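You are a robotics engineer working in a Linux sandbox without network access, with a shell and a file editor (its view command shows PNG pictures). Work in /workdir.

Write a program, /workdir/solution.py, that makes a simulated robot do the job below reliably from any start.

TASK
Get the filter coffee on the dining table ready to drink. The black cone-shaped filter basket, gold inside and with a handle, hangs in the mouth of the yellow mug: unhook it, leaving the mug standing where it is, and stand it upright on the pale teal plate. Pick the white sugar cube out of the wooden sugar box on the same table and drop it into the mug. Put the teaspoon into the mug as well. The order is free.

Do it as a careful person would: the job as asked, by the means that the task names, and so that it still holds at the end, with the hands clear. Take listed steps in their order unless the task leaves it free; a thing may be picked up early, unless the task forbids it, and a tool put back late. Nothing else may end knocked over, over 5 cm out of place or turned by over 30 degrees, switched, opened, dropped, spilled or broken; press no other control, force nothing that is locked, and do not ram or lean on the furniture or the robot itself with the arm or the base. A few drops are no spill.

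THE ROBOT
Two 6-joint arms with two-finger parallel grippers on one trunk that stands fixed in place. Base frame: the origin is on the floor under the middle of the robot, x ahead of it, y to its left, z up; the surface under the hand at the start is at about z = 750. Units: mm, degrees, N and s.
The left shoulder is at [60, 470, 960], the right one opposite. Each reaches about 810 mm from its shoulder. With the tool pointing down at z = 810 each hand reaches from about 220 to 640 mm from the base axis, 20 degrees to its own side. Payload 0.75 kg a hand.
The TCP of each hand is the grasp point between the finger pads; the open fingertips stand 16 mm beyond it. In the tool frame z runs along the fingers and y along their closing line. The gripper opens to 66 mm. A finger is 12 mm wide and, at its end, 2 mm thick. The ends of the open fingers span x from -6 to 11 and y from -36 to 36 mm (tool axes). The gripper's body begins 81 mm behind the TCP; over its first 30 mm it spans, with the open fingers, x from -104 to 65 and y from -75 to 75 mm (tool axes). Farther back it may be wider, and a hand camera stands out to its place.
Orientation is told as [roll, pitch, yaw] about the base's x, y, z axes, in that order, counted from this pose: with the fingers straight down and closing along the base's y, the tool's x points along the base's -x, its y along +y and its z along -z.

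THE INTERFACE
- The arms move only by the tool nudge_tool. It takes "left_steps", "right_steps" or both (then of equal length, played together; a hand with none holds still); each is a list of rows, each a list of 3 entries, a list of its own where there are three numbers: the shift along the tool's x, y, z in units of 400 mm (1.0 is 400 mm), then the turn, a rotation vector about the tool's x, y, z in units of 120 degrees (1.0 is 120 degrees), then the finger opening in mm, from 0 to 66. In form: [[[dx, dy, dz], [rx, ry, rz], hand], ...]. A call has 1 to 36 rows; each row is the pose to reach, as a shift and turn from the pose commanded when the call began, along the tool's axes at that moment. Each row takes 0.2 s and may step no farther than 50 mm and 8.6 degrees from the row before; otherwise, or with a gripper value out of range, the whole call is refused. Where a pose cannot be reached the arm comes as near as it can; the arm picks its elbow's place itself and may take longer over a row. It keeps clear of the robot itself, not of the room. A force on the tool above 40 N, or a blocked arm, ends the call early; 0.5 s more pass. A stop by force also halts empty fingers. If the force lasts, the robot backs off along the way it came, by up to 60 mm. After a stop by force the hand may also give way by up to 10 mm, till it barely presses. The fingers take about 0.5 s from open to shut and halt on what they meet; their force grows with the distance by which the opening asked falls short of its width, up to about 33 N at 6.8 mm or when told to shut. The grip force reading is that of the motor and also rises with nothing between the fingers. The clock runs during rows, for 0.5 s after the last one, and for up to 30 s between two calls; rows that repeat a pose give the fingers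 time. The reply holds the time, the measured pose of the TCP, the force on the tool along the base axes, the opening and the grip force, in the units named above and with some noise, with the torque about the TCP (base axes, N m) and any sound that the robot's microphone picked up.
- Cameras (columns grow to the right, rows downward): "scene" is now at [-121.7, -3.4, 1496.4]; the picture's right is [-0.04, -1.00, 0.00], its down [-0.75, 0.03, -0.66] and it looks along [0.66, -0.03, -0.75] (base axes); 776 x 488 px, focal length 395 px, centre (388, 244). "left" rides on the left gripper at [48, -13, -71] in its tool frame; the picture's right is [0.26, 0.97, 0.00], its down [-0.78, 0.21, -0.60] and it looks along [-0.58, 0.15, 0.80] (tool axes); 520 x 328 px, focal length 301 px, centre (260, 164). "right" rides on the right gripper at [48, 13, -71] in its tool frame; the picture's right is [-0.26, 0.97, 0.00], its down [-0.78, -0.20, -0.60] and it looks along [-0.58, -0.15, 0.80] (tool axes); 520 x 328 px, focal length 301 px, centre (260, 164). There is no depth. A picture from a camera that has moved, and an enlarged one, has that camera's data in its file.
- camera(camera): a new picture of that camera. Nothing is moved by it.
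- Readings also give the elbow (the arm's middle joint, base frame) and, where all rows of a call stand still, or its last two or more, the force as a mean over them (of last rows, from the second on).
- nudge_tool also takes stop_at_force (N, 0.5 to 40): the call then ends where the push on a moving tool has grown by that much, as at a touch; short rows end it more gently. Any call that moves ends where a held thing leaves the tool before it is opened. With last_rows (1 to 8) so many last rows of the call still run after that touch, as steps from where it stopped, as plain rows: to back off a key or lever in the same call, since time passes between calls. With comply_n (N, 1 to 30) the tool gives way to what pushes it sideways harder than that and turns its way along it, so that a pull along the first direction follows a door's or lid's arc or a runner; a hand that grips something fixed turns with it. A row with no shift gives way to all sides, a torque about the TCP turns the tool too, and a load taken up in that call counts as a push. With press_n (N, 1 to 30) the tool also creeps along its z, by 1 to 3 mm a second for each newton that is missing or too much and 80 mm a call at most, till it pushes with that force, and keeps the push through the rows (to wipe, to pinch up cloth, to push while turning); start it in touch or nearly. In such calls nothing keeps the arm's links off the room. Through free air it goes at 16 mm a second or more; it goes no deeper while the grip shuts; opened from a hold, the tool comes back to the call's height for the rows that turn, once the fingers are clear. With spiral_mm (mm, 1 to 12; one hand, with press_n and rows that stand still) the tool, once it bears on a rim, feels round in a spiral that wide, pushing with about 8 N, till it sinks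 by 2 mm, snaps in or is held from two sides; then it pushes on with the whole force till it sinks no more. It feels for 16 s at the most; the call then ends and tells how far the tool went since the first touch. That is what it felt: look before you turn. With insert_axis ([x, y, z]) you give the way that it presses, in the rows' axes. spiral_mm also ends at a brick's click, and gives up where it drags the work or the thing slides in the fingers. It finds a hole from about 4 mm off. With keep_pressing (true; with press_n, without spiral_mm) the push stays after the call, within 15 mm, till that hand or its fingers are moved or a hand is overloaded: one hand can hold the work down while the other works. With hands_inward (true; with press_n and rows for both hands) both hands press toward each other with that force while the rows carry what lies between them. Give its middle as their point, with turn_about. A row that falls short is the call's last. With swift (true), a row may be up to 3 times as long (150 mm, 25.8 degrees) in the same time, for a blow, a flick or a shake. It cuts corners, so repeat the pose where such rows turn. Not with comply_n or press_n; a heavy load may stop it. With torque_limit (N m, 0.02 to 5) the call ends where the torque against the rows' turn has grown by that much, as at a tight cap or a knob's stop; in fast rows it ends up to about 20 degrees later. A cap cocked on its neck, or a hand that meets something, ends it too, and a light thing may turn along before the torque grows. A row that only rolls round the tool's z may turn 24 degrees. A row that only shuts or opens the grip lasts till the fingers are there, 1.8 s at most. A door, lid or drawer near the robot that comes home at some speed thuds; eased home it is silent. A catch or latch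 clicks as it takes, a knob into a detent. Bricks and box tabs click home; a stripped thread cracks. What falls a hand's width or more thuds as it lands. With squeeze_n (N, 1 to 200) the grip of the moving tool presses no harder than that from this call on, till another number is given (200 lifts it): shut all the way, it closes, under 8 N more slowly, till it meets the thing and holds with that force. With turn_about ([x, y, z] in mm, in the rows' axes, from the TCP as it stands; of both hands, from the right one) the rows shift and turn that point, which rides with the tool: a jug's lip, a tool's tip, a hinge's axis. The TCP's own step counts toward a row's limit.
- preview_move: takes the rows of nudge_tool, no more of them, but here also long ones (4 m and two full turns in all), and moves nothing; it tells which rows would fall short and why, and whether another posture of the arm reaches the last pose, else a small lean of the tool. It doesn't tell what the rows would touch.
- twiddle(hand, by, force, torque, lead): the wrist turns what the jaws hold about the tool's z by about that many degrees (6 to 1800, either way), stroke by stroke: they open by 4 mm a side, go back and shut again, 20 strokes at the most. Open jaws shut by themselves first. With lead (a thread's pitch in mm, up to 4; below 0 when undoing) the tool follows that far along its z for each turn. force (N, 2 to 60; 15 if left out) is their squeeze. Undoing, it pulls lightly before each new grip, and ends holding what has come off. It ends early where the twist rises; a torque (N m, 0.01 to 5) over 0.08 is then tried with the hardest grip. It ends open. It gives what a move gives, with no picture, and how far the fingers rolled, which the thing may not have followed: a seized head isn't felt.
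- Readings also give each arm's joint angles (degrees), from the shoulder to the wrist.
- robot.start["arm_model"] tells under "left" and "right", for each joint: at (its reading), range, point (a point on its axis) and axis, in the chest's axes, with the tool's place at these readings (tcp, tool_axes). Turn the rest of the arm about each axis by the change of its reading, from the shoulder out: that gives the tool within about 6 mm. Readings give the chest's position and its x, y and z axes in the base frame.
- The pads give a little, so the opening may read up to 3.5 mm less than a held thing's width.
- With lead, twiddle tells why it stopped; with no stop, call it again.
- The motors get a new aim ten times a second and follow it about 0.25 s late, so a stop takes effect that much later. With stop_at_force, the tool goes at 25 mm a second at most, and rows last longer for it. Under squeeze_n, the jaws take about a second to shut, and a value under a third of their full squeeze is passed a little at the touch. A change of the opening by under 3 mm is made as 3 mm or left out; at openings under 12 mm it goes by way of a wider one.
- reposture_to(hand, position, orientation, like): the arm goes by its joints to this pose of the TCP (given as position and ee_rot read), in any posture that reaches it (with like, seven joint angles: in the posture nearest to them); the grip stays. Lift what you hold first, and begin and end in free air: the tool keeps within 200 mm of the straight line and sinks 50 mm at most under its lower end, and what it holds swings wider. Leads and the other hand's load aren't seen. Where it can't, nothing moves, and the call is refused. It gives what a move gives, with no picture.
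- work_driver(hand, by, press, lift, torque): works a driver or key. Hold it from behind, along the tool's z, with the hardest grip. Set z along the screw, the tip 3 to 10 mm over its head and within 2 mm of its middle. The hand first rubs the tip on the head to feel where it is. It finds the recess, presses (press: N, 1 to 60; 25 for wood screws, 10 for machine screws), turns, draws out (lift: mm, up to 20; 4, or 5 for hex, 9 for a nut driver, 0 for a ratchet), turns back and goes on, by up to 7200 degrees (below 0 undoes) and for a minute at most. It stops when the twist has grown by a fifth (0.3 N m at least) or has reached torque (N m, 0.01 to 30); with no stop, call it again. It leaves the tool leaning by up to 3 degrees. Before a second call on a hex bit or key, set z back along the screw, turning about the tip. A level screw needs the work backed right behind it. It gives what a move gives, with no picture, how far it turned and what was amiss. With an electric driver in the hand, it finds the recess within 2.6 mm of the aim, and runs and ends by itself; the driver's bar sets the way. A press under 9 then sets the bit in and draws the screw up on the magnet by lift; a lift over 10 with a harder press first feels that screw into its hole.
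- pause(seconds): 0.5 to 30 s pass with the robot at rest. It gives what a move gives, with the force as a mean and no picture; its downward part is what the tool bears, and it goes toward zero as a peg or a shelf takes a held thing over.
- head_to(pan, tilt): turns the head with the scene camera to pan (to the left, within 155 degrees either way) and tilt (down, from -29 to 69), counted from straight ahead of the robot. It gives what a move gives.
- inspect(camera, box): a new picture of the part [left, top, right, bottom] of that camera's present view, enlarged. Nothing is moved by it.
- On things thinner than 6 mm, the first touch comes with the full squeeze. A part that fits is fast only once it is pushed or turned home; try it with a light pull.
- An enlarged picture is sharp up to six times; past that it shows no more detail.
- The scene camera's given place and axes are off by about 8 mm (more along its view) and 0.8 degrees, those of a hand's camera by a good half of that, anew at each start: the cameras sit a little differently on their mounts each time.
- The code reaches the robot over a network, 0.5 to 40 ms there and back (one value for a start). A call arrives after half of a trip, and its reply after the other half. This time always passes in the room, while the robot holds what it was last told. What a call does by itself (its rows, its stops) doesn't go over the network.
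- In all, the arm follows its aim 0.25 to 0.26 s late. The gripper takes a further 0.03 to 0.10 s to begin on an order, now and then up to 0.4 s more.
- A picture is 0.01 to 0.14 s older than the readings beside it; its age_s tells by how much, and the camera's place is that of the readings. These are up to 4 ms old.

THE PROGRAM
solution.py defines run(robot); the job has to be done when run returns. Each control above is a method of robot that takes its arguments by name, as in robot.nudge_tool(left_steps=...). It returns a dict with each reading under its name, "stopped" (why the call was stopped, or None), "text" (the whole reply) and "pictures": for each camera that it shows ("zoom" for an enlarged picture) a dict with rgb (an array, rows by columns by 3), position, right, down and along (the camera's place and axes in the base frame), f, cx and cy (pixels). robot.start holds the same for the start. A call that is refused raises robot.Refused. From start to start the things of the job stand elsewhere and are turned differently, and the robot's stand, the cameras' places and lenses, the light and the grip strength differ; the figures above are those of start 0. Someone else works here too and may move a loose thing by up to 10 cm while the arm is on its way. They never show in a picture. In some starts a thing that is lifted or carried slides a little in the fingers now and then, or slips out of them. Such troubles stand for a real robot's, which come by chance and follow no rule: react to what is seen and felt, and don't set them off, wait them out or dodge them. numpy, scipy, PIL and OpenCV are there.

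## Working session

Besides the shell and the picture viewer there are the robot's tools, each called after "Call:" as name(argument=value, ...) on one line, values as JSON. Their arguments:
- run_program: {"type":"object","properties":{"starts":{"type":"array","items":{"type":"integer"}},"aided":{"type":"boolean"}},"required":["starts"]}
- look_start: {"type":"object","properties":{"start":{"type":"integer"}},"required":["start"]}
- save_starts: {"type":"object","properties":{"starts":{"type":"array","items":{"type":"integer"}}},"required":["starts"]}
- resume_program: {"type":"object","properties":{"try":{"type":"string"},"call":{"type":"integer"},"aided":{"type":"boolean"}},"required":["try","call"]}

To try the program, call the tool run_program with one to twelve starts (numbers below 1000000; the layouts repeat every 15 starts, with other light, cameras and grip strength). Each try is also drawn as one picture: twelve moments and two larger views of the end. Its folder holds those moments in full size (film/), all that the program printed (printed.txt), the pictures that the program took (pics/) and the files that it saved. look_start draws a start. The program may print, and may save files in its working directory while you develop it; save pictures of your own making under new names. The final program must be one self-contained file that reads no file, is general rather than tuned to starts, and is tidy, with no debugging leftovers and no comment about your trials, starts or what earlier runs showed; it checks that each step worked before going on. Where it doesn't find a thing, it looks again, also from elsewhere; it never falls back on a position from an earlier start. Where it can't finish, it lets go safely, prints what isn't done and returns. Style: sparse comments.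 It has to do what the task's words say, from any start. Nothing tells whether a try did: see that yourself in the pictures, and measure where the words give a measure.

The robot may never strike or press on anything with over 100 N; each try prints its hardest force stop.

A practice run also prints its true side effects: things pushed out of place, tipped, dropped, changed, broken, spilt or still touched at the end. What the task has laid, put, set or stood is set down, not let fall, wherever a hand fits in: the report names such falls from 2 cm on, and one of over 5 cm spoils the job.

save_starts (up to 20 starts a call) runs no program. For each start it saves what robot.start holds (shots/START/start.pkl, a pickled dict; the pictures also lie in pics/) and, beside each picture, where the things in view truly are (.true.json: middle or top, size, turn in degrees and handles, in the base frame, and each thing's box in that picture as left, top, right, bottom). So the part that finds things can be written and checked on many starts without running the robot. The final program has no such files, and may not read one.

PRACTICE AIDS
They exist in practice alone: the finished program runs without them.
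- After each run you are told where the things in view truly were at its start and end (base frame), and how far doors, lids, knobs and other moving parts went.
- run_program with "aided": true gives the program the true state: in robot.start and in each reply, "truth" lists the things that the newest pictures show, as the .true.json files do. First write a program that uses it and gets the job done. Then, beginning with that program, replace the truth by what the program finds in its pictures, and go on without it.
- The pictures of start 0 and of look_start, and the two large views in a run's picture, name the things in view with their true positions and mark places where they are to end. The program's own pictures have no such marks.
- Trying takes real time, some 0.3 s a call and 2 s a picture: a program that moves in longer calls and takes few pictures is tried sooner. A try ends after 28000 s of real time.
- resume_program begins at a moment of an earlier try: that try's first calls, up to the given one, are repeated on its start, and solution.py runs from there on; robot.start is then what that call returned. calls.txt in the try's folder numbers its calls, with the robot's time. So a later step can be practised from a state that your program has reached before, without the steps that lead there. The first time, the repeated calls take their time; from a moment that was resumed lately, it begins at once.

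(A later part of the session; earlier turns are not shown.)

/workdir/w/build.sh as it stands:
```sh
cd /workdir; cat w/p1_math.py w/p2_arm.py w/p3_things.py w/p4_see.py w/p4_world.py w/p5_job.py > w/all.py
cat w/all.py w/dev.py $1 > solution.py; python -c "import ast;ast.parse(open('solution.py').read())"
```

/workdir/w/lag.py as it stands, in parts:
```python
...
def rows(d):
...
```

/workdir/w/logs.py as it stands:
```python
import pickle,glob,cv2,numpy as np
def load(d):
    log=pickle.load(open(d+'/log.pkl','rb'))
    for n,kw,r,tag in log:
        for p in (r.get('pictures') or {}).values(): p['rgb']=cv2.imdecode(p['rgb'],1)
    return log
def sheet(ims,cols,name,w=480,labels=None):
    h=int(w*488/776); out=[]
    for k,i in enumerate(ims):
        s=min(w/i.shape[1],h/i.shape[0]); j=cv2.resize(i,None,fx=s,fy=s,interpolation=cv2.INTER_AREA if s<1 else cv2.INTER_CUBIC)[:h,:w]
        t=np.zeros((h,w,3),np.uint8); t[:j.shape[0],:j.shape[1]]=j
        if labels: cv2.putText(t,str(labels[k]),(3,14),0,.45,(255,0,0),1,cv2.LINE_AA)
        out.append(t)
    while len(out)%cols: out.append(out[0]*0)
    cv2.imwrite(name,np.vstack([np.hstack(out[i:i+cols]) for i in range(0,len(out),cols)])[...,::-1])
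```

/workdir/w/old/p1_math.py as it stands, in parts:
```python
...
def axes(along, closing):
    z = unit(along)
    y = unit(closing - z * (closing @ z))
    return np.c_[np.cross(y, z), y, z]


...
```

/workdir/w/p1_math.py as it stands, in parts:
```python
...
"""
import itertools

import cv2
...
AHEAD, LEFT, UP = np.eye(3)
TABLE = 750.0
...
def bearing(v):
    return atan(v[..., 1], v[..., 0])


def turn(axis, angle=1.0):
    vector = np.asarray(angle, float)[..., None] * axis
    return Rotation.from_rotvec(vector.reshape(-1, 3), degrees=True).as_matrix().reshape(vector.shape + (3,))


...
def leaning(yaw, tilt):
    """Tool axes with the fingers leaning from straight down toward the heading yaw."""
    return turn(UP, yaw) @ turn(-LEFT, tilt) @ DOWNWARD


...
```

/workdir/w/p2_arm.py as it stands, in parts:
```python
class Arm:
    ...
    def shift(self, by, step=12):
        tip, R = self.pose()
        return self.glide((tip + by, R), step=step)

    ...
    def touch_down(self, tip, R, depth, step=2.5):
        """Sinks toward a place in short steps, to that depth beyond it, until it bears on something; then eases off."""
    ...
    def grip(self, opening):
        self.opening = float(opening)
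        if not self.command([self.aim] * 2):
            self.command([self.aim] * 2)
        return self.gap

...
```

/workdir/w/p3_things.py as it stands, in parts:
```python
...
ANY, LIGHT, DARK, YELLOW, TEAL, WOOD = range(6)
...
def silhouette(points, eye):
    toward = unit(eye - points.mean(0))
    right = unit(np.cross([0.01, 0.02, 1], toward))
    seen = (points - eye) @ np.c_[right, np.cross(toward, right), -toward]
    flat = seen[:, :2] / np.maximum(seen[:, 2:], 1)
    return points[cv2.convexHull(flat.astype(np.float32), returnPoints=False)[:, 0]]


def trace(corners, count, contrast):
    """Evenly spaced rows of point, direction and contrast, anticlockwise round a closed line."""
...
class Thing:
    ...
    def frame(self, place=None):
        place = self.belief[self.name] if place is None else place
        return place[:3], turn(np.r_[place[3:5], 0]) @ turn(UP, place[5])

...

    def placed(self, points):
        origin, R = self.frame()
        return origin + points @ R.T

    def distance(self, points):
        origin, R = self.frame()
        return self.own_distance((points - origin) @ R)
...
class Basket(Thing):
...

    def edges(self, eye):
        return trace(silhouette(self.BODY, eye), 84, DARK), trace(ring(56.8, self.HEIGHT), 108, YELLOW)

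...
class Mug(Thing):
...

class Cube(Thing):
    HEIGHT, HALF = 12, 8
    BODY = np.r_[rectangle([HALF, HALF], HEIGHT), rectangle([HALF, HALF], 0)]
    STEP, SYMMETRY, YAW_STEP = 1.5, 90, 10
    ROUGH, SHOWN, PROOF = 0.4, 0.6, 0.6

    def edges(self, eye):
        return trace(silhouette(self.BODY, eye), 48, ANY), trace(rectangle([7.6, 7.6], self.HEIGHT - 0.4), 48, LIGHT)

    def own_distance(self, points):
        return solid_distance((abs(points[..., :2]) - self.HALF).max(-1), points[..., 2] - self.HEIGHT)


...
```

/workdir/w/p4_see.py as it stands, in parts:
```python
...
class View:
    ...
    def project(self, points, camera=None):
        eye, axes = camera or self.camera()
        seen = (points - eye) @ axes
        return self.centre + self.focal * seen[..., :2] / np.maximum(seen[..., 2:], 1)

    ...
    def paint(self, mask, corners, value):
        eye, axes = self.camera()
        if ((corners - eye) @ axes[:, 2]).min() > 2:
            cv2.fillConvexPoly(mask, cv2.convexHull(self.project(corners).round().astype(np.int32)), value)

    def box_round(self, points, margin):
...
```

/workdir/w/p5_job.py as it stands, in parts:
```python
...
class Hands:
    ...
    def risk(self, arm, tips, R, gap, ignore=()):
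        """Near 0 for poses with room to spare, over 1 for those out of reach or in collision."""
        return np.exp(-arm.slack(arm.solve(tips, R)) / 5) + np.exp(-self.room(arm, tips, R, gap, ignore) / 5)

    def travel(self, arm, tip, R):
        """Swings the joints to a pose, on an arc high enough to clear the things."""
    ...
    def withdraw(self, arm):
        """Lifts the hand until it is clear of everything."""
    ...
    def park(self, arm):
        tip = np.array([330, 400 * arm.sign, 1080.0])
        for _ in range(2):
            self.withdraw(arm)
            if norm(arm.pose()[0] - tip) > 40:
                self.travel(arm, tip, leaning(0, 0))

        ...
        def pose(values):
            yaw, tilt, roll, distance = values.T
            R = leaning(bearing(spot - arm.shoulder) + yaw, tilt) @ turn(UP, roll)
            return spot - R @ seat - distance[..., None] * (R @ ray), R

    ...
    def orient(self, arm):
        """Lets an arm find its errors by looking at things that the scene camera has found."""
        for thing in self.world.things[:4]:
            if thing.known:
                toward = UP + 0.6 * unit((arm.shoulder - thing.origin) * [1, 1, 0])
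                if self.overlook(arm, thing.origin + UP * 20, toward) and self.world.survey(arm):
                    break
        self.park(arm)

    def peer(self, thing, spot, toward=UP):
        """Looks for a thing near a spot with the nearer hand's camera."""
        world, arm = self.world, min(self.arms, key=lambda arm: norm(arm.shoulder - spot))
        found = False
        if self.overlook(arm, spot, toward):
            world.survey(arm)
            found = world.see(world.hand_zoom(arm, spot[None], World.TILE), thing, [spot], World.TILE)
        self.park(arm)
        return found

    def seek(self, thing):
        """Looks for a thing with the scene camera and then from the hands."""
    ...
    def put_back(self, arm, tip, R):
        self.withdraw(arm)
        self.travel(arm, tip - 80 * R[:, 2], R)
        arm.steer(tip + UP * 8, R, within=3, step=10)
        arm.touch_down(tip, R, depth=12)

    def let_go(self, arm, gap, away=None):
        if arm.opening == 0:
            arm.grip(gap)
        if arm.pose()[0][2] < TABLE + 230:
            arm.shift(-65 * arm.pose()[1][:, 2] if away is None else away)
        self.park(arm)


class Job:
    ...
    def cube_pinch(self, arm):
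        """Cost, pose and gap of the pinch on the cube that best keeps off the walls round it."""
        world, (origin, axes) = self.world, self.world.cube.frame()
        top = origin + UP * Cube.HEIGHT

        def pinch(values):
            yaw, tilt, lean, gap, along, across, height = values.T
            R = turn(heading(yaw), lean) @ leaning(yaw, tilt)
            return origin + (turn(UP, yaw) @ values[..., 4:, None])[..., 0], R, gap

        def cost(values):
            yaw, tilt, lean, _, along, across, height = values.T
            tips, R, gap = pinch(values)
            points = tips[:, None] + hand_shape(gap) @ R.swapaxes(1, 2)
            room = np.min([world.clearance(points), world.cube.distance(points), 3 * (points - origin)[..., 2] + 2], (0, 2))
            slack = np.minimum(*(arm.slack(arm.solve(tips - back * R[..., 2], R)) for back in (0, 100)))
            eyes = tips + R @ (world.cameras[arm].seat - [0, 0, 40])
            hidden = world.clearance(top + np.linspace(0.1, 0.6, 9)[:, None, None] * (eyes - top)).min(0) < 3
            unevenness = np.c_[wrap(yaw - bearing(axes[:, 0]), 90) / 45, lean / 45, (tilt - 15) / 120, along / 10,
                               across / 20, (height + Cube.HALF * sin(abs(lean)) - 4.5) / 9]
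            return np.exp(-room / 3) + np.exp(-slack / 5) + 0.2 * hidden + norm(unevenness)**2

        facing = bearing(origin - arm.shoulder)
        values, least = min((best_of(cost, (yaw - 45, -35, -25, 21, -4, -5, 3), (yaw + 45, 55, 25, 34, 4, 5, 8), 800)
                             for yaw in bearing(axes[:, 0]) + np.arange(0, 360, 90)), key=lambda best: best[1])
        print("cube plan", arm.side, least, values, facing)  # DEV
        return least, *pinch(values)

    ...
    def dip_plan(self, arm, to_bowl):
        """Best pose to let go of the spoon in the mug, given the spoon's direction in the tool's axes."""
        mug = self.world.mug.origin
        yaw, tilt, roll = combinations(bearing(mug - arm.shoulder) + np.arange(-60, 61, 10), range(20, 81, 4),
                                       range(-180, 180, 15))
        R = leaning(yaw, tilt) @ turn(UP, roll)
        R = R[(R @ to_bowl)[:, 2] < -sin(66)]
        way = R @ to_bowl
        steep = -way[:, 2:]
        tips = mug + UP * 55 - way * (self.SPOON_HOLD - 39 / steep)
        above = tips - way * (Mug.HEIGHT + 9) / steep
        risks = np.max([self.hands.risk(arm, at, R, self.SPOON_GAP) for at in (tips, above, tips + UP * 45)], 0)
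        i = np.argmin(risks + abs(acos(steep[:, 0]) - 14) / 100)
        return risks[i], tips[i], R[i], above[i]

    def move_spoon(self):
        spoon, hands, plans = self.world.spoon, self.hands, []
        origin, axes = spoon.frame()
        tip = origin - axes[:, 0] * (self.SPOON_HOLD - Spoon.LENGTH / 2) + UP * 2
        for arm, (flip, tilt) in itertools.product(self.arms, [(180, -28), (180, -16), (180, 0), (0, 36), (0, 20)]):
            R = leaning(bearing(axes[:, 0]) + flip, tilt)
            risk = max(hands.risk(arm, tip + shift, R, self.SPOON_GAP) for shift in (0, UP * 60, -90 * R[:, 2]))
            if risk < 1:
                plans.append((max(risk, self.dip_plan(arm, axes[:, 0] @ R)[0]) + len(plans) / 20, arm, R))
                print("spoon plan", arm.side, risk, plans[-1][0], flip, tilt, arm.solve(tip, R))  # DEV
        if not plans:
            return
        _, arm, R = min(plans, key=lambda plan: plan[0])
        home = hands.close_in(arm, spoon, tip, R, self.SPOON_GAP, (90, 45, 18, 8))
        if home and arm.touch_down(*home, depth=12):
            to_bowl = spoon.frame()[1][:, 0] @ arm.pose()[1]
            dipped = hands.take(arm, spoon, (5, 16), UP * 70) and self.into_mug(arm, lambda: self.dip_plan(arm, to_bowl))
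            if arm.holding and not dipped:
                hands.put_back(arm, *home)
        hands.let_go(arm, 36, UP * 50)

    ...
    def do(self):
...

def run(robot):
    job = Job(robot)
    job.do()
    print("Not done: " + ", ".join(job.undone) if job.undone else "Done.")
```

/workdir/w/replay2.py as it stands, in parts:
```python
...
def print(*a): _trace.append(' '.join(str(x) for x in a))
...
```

View /workdir/w/a.png

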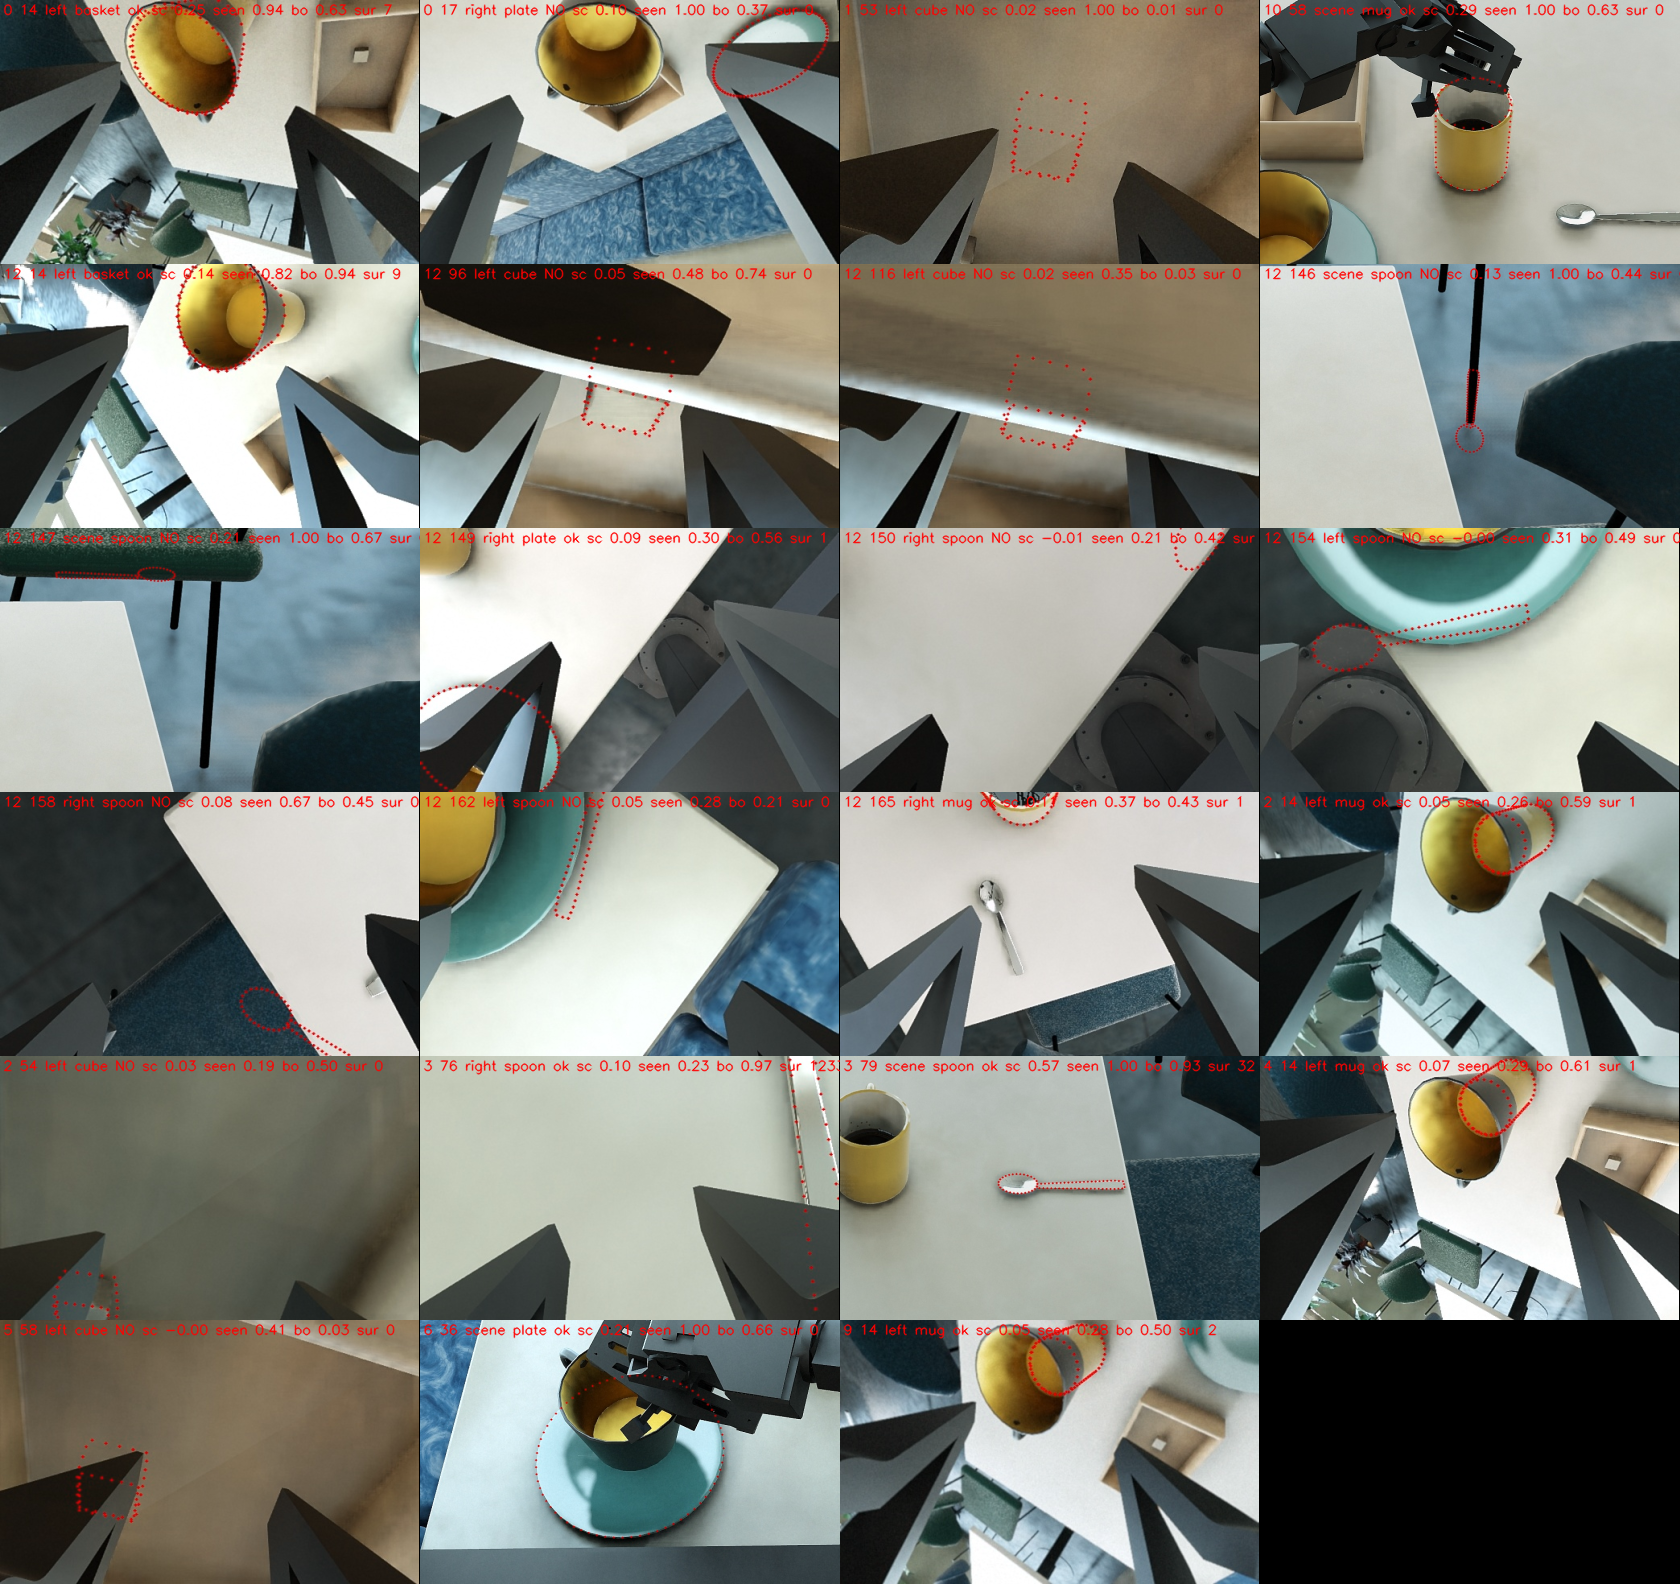

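```bash
cd /workdir; cat > w/ed.py <<'E'
def sub(p,*pairs):
    s=open(p).read()
    for a,b in zip(pairs[::2],pairs[1::2]):
        assert s.count(a)==1,(p,a,s.count(a)); s=s.replace(a,b)
    open(p,'w').write(s)
def between(p,a,b,new):
    s=open(p).read(); i=s.index(a); j=s.index(b,i) if b else len(s); open(p,'w').write(s[:i]+new+s[j:])
E
python - <<'E'
import sys; sys.path.insert(0,'w')
from ed import *
sub('w/p4_see.py','''        if ((corners - eye) @ axes[:, 2]).min() > 2:
            cv2.fillConvexPoly(mask, cv2.convexHull(self.project(corners).round().astype(np.int32)), value)
''','''        depth = (corners - eye) @ axes[:, 2] - 5
        front, back = np.nonzero(np.outer(depth > 0, depth <= 0))
        cuts = corners[front] + (corners[back] - corners[front]) * (depth[front] / (depth[front] - depth[back]))[:, None]
        if depth.max() > 0:
            pixels = self.project(np.r_[corners[depth > 0], cuts])
            cv2.fillConvexPoly(mask, cv2.convexHull(pixels.round().astype(np.int32)), value)
''')
sub('w/p3_things.py','''class Cube(Thing):
    HEIGHT, HALF = 12, 8
''','''class Cube(Thing):
    """In place of leans it has two shares by which its sides are shorter, as when it lies on a narrow face."""

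    HEIGHT, HALF = 12, 8
    SPREAD = 40, 40, 0.5, 0.1, 0.1, 20
''','''    def edges(self, eye):
        return trace(silhouette(self.BODY, eye), 48, ANY)''','''    def placed(self, points):
        less = self.belief[self.name][3:5]
        return super().placed(points * np.r_[1 - less, 1 + less.sum() * 2 * self.HALF / self.HEIGHT])

    def edges(self, eye):
        return trace(silhouette(self.BODY, eye), 48, ANY)''')
sub('w/p5_job.py','''        tips = mug + UP * 55 - way * (self.SPOON_HOLD - 39 / steep)
        above = tips - way * (Mug.HEIGHT + 9) / steep
        risks = np.max([self.hands.risk(arm, at, R, self.SPOON_GAP) for at in (tips, above, tips + UP * 45)], 0)
''','''        tips = mug + UP * 55 - way * (self.SPOON_HOLD - 27 / steep)
        above = tips - way * (Mug.HEIGHT - 3) / steep
        risks = np.max([self.hands.risk(arm, at, R, self.SPOON_GAP) for at in (tips - UP * 15, above, tips + UP * 35)], 0)
''','''            if arm.holding and not dipped:
                hands.put_back(arm, *home)
''','''            if dipped:
                arm.touch_down(*arm.pose(), depth=15, step=3.5)
            elif arm.holding:
                hands.put_back(arm, *home)
''','''        facing = bearing(origin - arm.shoulder)
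''','','least, values, facing)','least, values)','yaw, tilt, lean, _, along, across, height = values.T','yaw, tilt, lean, _, along, across, height = values.T',
'''def run(robot):
    job = Job(robot)
    job.do()
''','''def run(robot):
    job = Job(robot)
    try:
        job.do()
    except robot.Refused as refusal:
        print("Stopped by a refused call:", refusal)
        job.hands.abandon()
''','''        self.park(arm)


class Job:''','''        self.park(arm)

    def abandon(self):
        """Sets down whatever is held where it is."""
        for arm in self.arms:
            with contextlib.suppress(arm.robot.Refused):
                tip, R = arm.pose()
                if arm.holding:
                    arm.touch_down(np.r_[tip[:2], TABLE], R, depth=0, step=6)
                self.let_go(arm, 40)


class Job:''')
sub('w/p1_math.py','import itertools\n','import contextlib\nimport itertools\n')
E
cat > w/hack_cube.py <<'E'

# practice only: the first cube grasp ends with the cube left somewhere else, to try the recovery
_into=Job.into_mug; _done=[]
def into_mug(self,arm,plan):
    if _done or abs(arm.gap-14.8)>2: return _into(self,arm,plan)
    _done.append(1); w=self.world; rng=np.random.default_rng(int(abs(w.robot.start['left_position'][0])*10)); k=MODE(rng)
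    o,A=w.box.frame(); self.hands.withdraw(arm); R=arm.pose()[1]
    if k=='box': spot=o+A@[rng.uniform(-60,60),rng.uniform(-30,30),0]
    else: spot=(w.mug.origin+o)/2+[rng.uniform(-110,-60),rng.uniform(-60,-20),0]
    R=leaning(bearing(spot-arm.shoulder),45)@turn(UP,rng.uniform(-20,20))
    self.hands.travel(arm,spot+UP*(95 if k=='box' else 130),R)
    if k!='box': arm.shift(-UP*60)
    print('! hack',k,spot); arm.grip(30); arm.opening=0.; arm.grip(0); return False
Job.into_mug=into_mug
MODE=lambda rng:['box','table'][int(rng.integers(2))]
E
sh w/build.sh w/hack_cube.py
```

```text
(no output)
```

Call:
run_program(starts=[0,1,2,3,5,7,9,10,11,12], aided=true)

```text
start 0: the program ran to its end; ended at 166 s after 128 calls; force stops 0; side effects: none; picture: runs/012_start0/film.png
truly, at the start (base frame, mm): filter basket middle [474.0, -30.0, 882.0], turned 0.0 degrees; teal plate middle [328.0, 269.0, 758.0], turned -30.0 degrees; sugar cube middle [540.0, 140.0, 762.0], turned 0.0 degrees; yellow mug middle [475.0, -30.0, 796.0], turned 0.0 degrees; teaspoon middle [390.0, -180.0, 753.0], turned 90.0 degrees; wooden sugar box middle [555.0, 140.0, 777.0], turned 0.0 degrees
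truly, at the end (base frame, mm): filter basket middle [350.0, 258.0, 796.0], turned -31.0 degrees; teal plate middle [328.0, 269.0, 758.0], turned -30.0 degrees; sugar cube middle [449.0, -51.0, 764.0], turned -10.0 degrees; yellow mug middle [475.0, -30.0, 796.0], turned 0.0 degrees; teaspoon middle [463.0, -21.0, 809.0], turned -69.0 degrees
! hack box [510.9 141.  750.2]
! mouth [np.int64(1663), np.int64(1042), np.int64(573)]
Done.
cpu 19

start 1: the program ran to its end; ended at 295 s after 183 calls; force stops 0; side effects: none; picture: runs/012_start1/film.png
truly, at the start (base frame, mm): filter basket middle [524.0, -30.0, 882.0], turned 0.0 degrees; teal plate middle [399.0, 262.0, 758.0], turned 176.0 degrees; sugar cube middle [590.0, 140.0, 762.0], turned 0.0 degrees; yellow mug middle [525.0, -30.0, 796.0], turned 0.0 degrees; teaspoon middle [440.0, -180.0, 753.0], turned 90.0 degrees; wooden sugar box middle [605.0, 140.0, 777.0], turned 0.0 degrees
truly, at the end (base frame, mm): filter basket middle [419.0, 252.0, 796.0], turned -39.0 degrees; teal plate middle [399.0, 262.0, 758.0], turned 176.0 degrees; sugar cube middle [521.0, 53.0, 758.0], turned -155.0 degrees; yellow mug middle [530.0, -36.0, 796.0], turned -1.0 degrees; teaspoon middle [523.0, -38.0, 809.0], turned -166.0 degrees
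! hack table [491.5   7.9 749.9]
! mouth [np.int64(3052), np.int64(2331), np.int64(1730)]
Not done: sugar cube into the mug
cpu 29

start 2: the program ran to its end; ended at 180 s after 134 calls; force stops 0; side effects: none; picture: runs/012_start2/film.png
truly, at the start (base frame, mm): filter basket middle [524.0, -30.0, 882.0], turned 0.0 degrees; teal plate middle [350.0, 278.0, 758.0], turned -105.0 degrees; sugar cube middle [590.0, 140.0, 762.0], turned 0.0 degrees; yellow mug middle [525.0, -30.0, 796.0], turned 0.0 degrees; teaspoon middle [440.0, -180.0, 753.0], turned 90.0 degrees; wooden sugar box middle [605.0, 140.0, 777.0], turned 0.0 degrees
truly, at the end (base frame, mm): filter basket middle [366.0, 261.0, 796.0], turned -30.0 degrees; teal plate middle [350.0, 278.0, 758.0], turned -105.0 degrees; yellow mug middle [525.0, -30.0, 796.0], turned 0.0 degrees; teaspoon middle [510.0, -23.0, 808.0], turned -101.0 degrees
! hack box [624.9 109.2 749.9]
! mouth [np.int64(1347), np.int64(885), np.int64(424)]
Done.
cpu 21

start 3: the program ran to its end; ended at 166 s after 125 calls; force stops 0; side effects: none; picture: runs/012_start3/film.png
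truly, at the start (base frame, mm): filter basket middle [524.0, 20.0, 882.0], turned 0.0 degrees; teal plate middle [340.0, 212.0, 758.0], turned 174.0 degrees; sugar cube middle [590.0, 190.0, 762.0], turned 0.0 degrees; yellow mug middle [525.0, 20.0, 796.0], turned 0.0 degrees; teaspoon middle [440.0, -130.0, 753.0], turned 90.0 degrees; wooden sugar box middle [605.0, 190.0, 777.0], turned 0.0 degrees
truly, at the end (base frame, mm): filter basket middle [352.0, 204.0, 796.0], turned -21.0 degrees; teal plate middle [340.0, 212.0, 758.0], turned 174.0 degrees; yellow mug middle [525.0, 20.0, 796.0], turned 0.0 degrees; teaspoon middle [506.0, 26.0, 808.0], turned -38.0 degrees
! hack box [644.2 197.3 749.6]
! mouth [np.int64(1683), np.int64(807), np.int64(255)]
Done.
cpu 19

start 5: the program ran to its end; ended at 371 s after 212 calls; force stops 0; side effects: none; picture: runs/012_start5/film.png
truly, at the start (base frame, mm): filter basket middle [524.0, -30.0, 882.0], turned 0.0 degrees; teal plate middle [365.0, 266.0, 758.0], turned -75.0 degrees; sugar cube middle [590.0, 140.0, 762.0], turned 0.0 degrees; yellow mug middle [525.0, -30.0, 796.0], turned 0.0 degrees; teaspoon middle [440.0, -180.0, 753.0], turned 90.0 degrees; wooden sugar box middle [605.0, 140.0, 777.0], turned 0.0 degrees
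truly, at the end (base frame, mm): filter basket middle [378.0, 276.0, 796.0], turned 40.0 degrees; teal plate middle [365.0, 266.0, 758.0], turned -75.0 degrees; sugar cube middle [503.0, 19.0, 758.0], turned 139.0 degrees; yellow mug middle [525.0, -30.0, 796.0], turned 0.0 degrees; teaspoon middle [511.0, -23.0, 809.0], turned -98.0 degrees
! hack table [484.4  15.2 750. ]
! mouth [np.int64(1743), np.int64(1149), np.int64(548)]
Not done: sugar cube into the mug
cpu 36

start 7: the program ran to its end; ended at 278 s after 168 calls; force stops 0; side effects: none; picture: runs/012_start7/film.png
truly, at the start (base frame, mm): filter basket middle [474.0, -30.0, 882.0], turned 0.0 degrees; teal plate middle [307.0, 278.0, 758.0], turned 75.0 degrees; sugar cube middle [540.0, 140.0, 762.0], turned 0.0 degrees; yellow mug middle [475.0, -30.0, 796.0], turned 0.0 degrees; teaspoon middle [390.0, -180.0, 753.0], turned 90.0 degrees; wooden sugar box middle [555.0, 140.0, 777.0], turned 0.0 degrees
truly, at the end (base frame, mm): filter basket middle [332.0, 265.0, 797.0], turned -30.0 degrees; teal plate middle [307.0, 278.0, 758.0], turned 75.0 degrees; sugar cube middle [434.0, 15.0, 758.0], turned 32.0 degrees; yellow mug middle [475.0, -30.0, 796.0], turned 0.0 degrees; teaspoon middle [461.0, -23.0, 808.0], turned -75.0 degrees
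! hack table [420.3  32.  750. ]
! mouth [np.int64(1785), np.int64(1089), np.int64(587)]
Not done: sugar cube into the mug
cpu 27

start 9: the program ran to its end; ended at 279 s after 169 calls; force stops 0; side effects: none; picture: runs/012_start9/film.png
truly, at the start (base frame, mm): filter basket middle [524.0, -30.0, 882.0], turned 0.0 degrees; teal plate middle [383.0, 165.0, 758.0], turned -77.0 degrees; sugar cube middle [590.0, 140.0, 762.0], turned 0.0 degrees; yellow mug middle [525.0, -30.0, 796.0], turned 0.0 degrees; teaspoon middle [440.0, -180.0, 753.0], turned 90.0 degrees; wooden sugar box middle [605.0, 140.0, 777.0], turned 0.0 degrees
truly, at the end (base frame, mm): filter basket middle [394.0, 177.0, 796.0], turned 52.0 degrees; teal plate middle [383.0, 165.0, 758.0], turned -77.0 degrees; sugar cube middle [464.0, -8.0, 758.0], turned -115.0 degrees; yellow mug middle [525.0, -30.0, 796.0], turned 0.0 degrees; teaspoon middle [517.0, -28.0, 809.0], turned -173.0 degrees
! hack table [467.   18.4 749.9]
! mouth [np.int64(3093), np.int64(2525), np.int64(1875)]
Not done: sugar cube into the mug
cpu 28

start 10: the program ran to its end; ended at 195 s after 144 calls; force stops 0; side effects: none; picture: runs/012_start10/film.png
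truly, at the start (base frame, mm): filter basket middle [574.0, -30.0, 882.0], turned 0.0 degrees; teal plate middle [418.0, 157.0, 758.0], turned -87.0 degrees; sugar cube middle [640.0, 140.0, 762.0], turned 0.0 degrees; yellow mug middle [575.0, -30.0, 796.0], turned 0.0 degrees; teaspoon middle [490.0, -180.0, 753.0], turned 90.0 degrees
truly, at the end (base frame, mm): filter basket middle [430.0, 168.0, 796.0], turned 51.0 degrees; teal plate middle [418.0, 157.0, 758.0], turned -87.0 degrees; sugar cube middle [579.0, -19.0, 764.0], turned -5.0 degrees; yellow mug middle [575.0, -29.0, 796.0], turned 1.0 degrees; teaspoon middle [556.0, -24.0, 808.0], turned -42.0 degrees
! hack box [707.7 157.4 749.6]
! mouth [np.int64(1811), np.int64(890), np.int64(170)]
Done.
cpu 23

start 11: the program ran to its end; ended at 155 s after 118 calls; force stops 0; side effects: none; picture: runs/012_start11/film.png
truly, at the start (base frame, mm): filter basket middle [574.0, 20.0, 882.0], turned 0.0 degrees; teal plate middle [426.0, 305.0, 758.0], turned -89.0 degrees; sugar cube middle [640.0, 190.0, 762.0], turned 0.0 degrees; yellow mug middle [575.0, 20.0, 796.0], turned 0.0 degrees; teaspoon middle [490.0, -130.0, 753.0], turned 90.0 degrees
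truly, at the end (base frame, mm): filter basket middle [442.0, 296.0, 796.0], turned -39.0 degrees; teal plate middle [426.0, 305.0, 758.0], turned -89.0 degrees; yellow mug middle [575.0, 20.0, 796.0], turned 0.0 degrees; teaspoon middle [554.0, 24.0, 809.0], turned -56.0 degrees
! hack box [627.6 205.7 750. ]
! mouth [np.int64(1395), np.int64(647), np.int64(128)]
Done.
cpu 18

start 12: the program ran to its end; ended at 365 s after 200 calls; force stops 0; side effects: filter basket was dropped, not set down; picture: runs/012_start12/film.png
truly, at the start (base frame, mm): filter basket middle [524.0, -30.0, 882.0], turned 0.0 degrees; teal plate middle [348.0, 175.0, 758.0], turned 68.0 degrees; sugar cube middle [590.0, 140.0, 762.0], turned 0.0 degrees; yellow mug middle [525.0, -30.0, 796.0], turned 0.0 degrees; teaspoon middle [440.0, -180.0, 753.0], turned 90.0 degrees
truly, at the end (base frame, mm): filter basket middle [350.0, 149.0, 798.0], turned -37.0 degrees; teal plate middle [348.0, 175.0, 758.0], turned 68.0 degrees; sugar cube middle [468.0, -7.0, 758.0], turned 145.0 degrees; yellow mug middle [525.0, -30.0, 796.0], turned 0.0 degrees; teaspoon middle [513.0, -23.0, 809.0], turned -94.0 degrees
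  #33 !! stopped in row 13 (left hand): the held thing left the tool; the commanded pose is now the measured one []
! hack table [481.7  18.4 750. ]
! mouth [np.int64(1857), np.int64(1110), np.int64(492)]
Not done: sugar cube into the mug
cpu 37
```

```bash
cd /workdir; awk '/basket plan/{f=1} /scene cube/{f=0} f' runs/012_start12/trace.txt | grep -v "inspect\|plan right" | cut -c1-170 | tail -n +12| head -50; python - <<'E'
import sys; sys.path.insert(0,'w')
from logs import *
exec(open('w/all.py').read()); np.set_printoptions(precision=1,suppress=True,linewidth=200)
ims=[];lab=[]
for s in (1,5,7,9,12):
    d='runs/012_start%d'%s; log=load(d); rows=pickle.load(open(d+'/rows.pkl','rb'))
    print(s,[l.strip() for l in open(d+'/trace.txt') if '* sugar' in l][-1])
    tr=[l for l in open(d+'/trace.txt') if 'SEE' in l]; k=[i for i,r in enumerate(rows) if r['thing']=='cube' and not r['ok'] and r['cam']=='scene'][0]
    for r,l in list(zip(rows,tr))[k:]:
        if r['thing']=='cube' and r['place'][2]<753 and (r['score']>.13 or r['ok']): print(l[:110].rstrip())
    L=[r for r in rows[k:] if r['thing']=='cube' and r['place'][2]<753]
    for r in [L[0]]+sorted([r for r in L if r['cam']!='scene'],key=lambda r:-r['score'])[:2]: ims.append(cv2.imdecode(r['im'],1)); lab.append(str(s)+' '+r['s'])
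sheet(ims,3,'w/a.png',520,lab)
E
```

```text
      * filter basket [524.0, -32.0, 884.0] yaw -2.0 tilt 1 [842.0, 927.0]
  #32 t38.1 l 6 [456.6 -37.8 931.1] [16.6, -22.8, -101.8] F [-3.0, 3.0, -10.3] gap 5.3 follow glide shift
      * filter basket [525.0, -31.0, 923.0] yaw -2.0 tilt 1 [880.0, 965.0]
  #33 t41.8 l 20 [307.6 164.  926.9] [14.0, -24.1, -121.5] F [-3.4, 1.0, -1.4] gap 0.0 follow glide carry_basket
  #33 !! stopped in row 13 (left hand): the held thing left the tool; the commanded pose is now the measured one []
      * filter basket [350.0, 149.0, 798.0] yaw -37.0 tilt 2 [755.0, 840.0]
  #34 t42.9 l 2 [308.  163.6 926.9] [14.0, -24.1, -121.3] F [-3.7, 0.7, -0.6] gap 43.9 grip let_go move_basket
  #35 t44.9 l 7 [307.5 201.7 978. ] [12.9, -23.5, -119.9] F [-0.8, -0.9, -9.9] gap 43.9 follow glide shift
  #36 t49.8 l 22 [ 333.3  408.5 1075.3] [6.2, 0.3, -2.4] F [-1.2, 0.7, -8.2] gap 43.9 follow travel park
     SEE 38 scene basket ok sc 0.50 seen 1.00 bo 0.86 sur 0 [339.7 156.2 755.2  -1.5   0.9   0. ] [-12.2   3.5   0.7   0.4  -0.1   0.3]
     SEE 39 scene plate ok sc 0.39 seen 0.75 bo 0.97 sur 0 [348.6 174.5 750.   -0.   -0.3  -1.7] [-12.    3.3   1.1   0.4  -0.1   0.3]
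     SEE 40 scene mug ok sc 0.46 seen 1.00 bo 0.81 sur 2 [512.7 -29.5 750.   -0.   -0.1   3.8] [-11.4   3.3   2.    0.5  -0.    0.3]
     SEE 41 scene box ok sc 0.56 seen 1.00 bo 0.97 sur 1 [604.3 139.5 749.9  -0.1   0.5  -0.1] [-11.9   3.2   1.1   0.5  -0.1   0.3]
1 * sugar cube [521.0, 53.0, 758.0] yaw -155.0 tilt 90 [750.0, 766.0]
     SEE 86 scene cube NO sc 0.20 seen 0.49 bo 0.57 sur 0 [512.6 231.9 750.   -0.   -0.   22.7] [-11.6   4.
     SEE 87 scene cube NO sc 0.16 seen 1.00 bo 0.45 sur 0 [ 434.9 -144.6  750.    -0.     0.1  -42.5] [-11.6
     SEE 91 left cube NO sc 0.24 seen 0.46 bo 0.80 sur 0 [526.2  50.6 750.   -0.    0.   23.8] [ 3.5  1.6  2.4
     SEE 107 right cube NO sc 0.22 seen 1.00 bo 0.45 sur 0 [ 438.1 -123.1  750.     0.2   -0.   -28.9] [ 0.6 -
     SEE 131 right cube NO sc 0.15 seen 0.51 bo 0.45 sur 0 [ 747.1 -292.9  750.     0.    -0.     0.7] [ 2.  -
5 * sugar cube [503.0, 19.0, 758.0] yaw 139.0 tilt 90 [750.0, 766.0]
     SEE 85 scene cube NO sc 0.14 seen 1.00 bo 0.42 sur 0 [ 433.4 -142.9  750.     0.     0.1   18.9] [-1.4 -1
     SEE 90 left cube NO sc 0.13 seen 0.33 bo 0.84 sur 0 [506.3  21.7 750.    0.    0.  -36.5] [ 1.7  4.1 -0.3
     SEE 106 right cube ok sc 0.26 seen 1.00 bo 0.60 sur 0 [ 437.8 -125.1  750.     0.2   -0.1  -28.2] [-0.2 -
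     SEE 123 scene cube NO sc 0.14 seen 1.00 bo 0.42 sur 0 [ 428.2 -122.5  750.     0.1    0.     6.5] [-0.6 -
     SEE 125 scene cube NO sc 0.14 seen 1.00 bo 0.41 sur 0 [ 430.8 -139.9  750.    -0.     0.1  -45.1] [-0.6 -
     SEE 130 right cube NO sc 0.24 seen 1.00 bo 0.48 sur 0 [ 439.3 -143.6  750.    -0.1    0.   -51.2] [-0.2 -
7 * sugar cube [434.0, 15.0, 758.0] yaw 32.0 tilt 90 [750.0, 766.0]
     SEE 84 scene cube NO sc 0.17 seen 0.43 bo 0.51 sur 0 [420.5 255.9 750.    0.    0.   18.5] [ 2.4 -2.7  0.
     SEE 85 scene cube NO sc 0.22 seen 1.00 bo 0.44 sur 0 [ 384.3 -144.7  750.    -0.     0.1  -42.4] [ 2.4 -2
     SEE 113 left cube NO sc 0.14 seen 0.32 bo 0.35 sur 0 [404.5 217.2 750.   -0.    0.1 -30.8] [-0.1 -0.1 -0.
9 * sugar cube [464.0, -8.0, 758.0] yaw -115.0 tilt 90 [750.0, 766.0]
     SEE 86 scene cube NO sc 0.21 seen 1.00 bo 0.41 sur 0 [ 436.1 -145.2  750.     0.1    0.1  -43. ] [-0.3 -7
     SEE 87 scene cube NO sc 0.23 seen 0.65 bo 0.82 sur 0 [470.3  -8.8 750.    0.   -0.  -25.7] [-0.3 -7.   7.
     SEE 107 right cube NO sc 0.26 seen 1.00 bo 0.55 sur 0 [ 445.9 -144.1  750.     0.1   -0.    31.3] [ 4.5
12 * sugar cube [468.0, -7.0, 758.0] yaw 145.0 tilt 90 [750.0, 766.0]
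     SEE 75 scene cube NO sc 0.19 seen 1.00 bo 0.42 sur 0 [ 433.8 -143.7  750.    -0.     0.    -8. ] [-12.2
     SEE 76 scene cube NO sc 0.15 seen 0.30 bo 0.55 sur 0 [436.9 125.  750.   -0.    0.   17.9] [-12.2   3.3
     SEE 77 scene cube NO sc 0.17 seen 0.62 bo 0.72 sur 0 [468.4  -8.  750.    0.1   0.1 -33.1] [-12.2   3.3
     SEE 96 right cube ok sc 0.21 seen 1.00 bo 0.60 sur 0 [ 443.3 -140.7  750.     0.1    0.    38. ] [ 2.1 -2
     SEE 99 right cube NO sc 0.19 seen 1.00 bo 0.40 sur 0 [ 439.5 -137.9  750.     0.1   -0.    19.4] [ 2.1 -2
     SEE 113 scene cube NO sc 0.15 seen 1.00 bo 0.41 sur 0 [ 432.2 -143.6  750.     0.1   -0.    43.8] [-12.6
     SEE 115 scene cube NO sc 0.16 seen 1.00 bo 0.44 sur 0 [ 432.2 -143.4  750.     0.     0.    31.9] [-12.6
     SEE 116 scene cube NO sc 0.18 seen 0.62 bo 0.70 sur 0 [466.5  -6.6 750.    0.1   0.1  50.8] [-12.6   6.5
     SEE 117 scene cube NO sc 0.14 seen 0.27 bo 0.81 sur 0 [437.9 127.  750.   -0.    0.   12.4] [-12.6   6.5
     SEE 120 right cube NO sc 0.26 seen 1.00 bo 0.55 sur 0 [ 443.7 -141.1  750.     0.1    0.    34. ] [ 2.4 -
     SEE 128 right cube NO sc 0.17 seen 0.97 bo 0.39 sur 0 [ 413.8 -295.   750.    -0.    -0.     0.7] [ 2.4 -
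```

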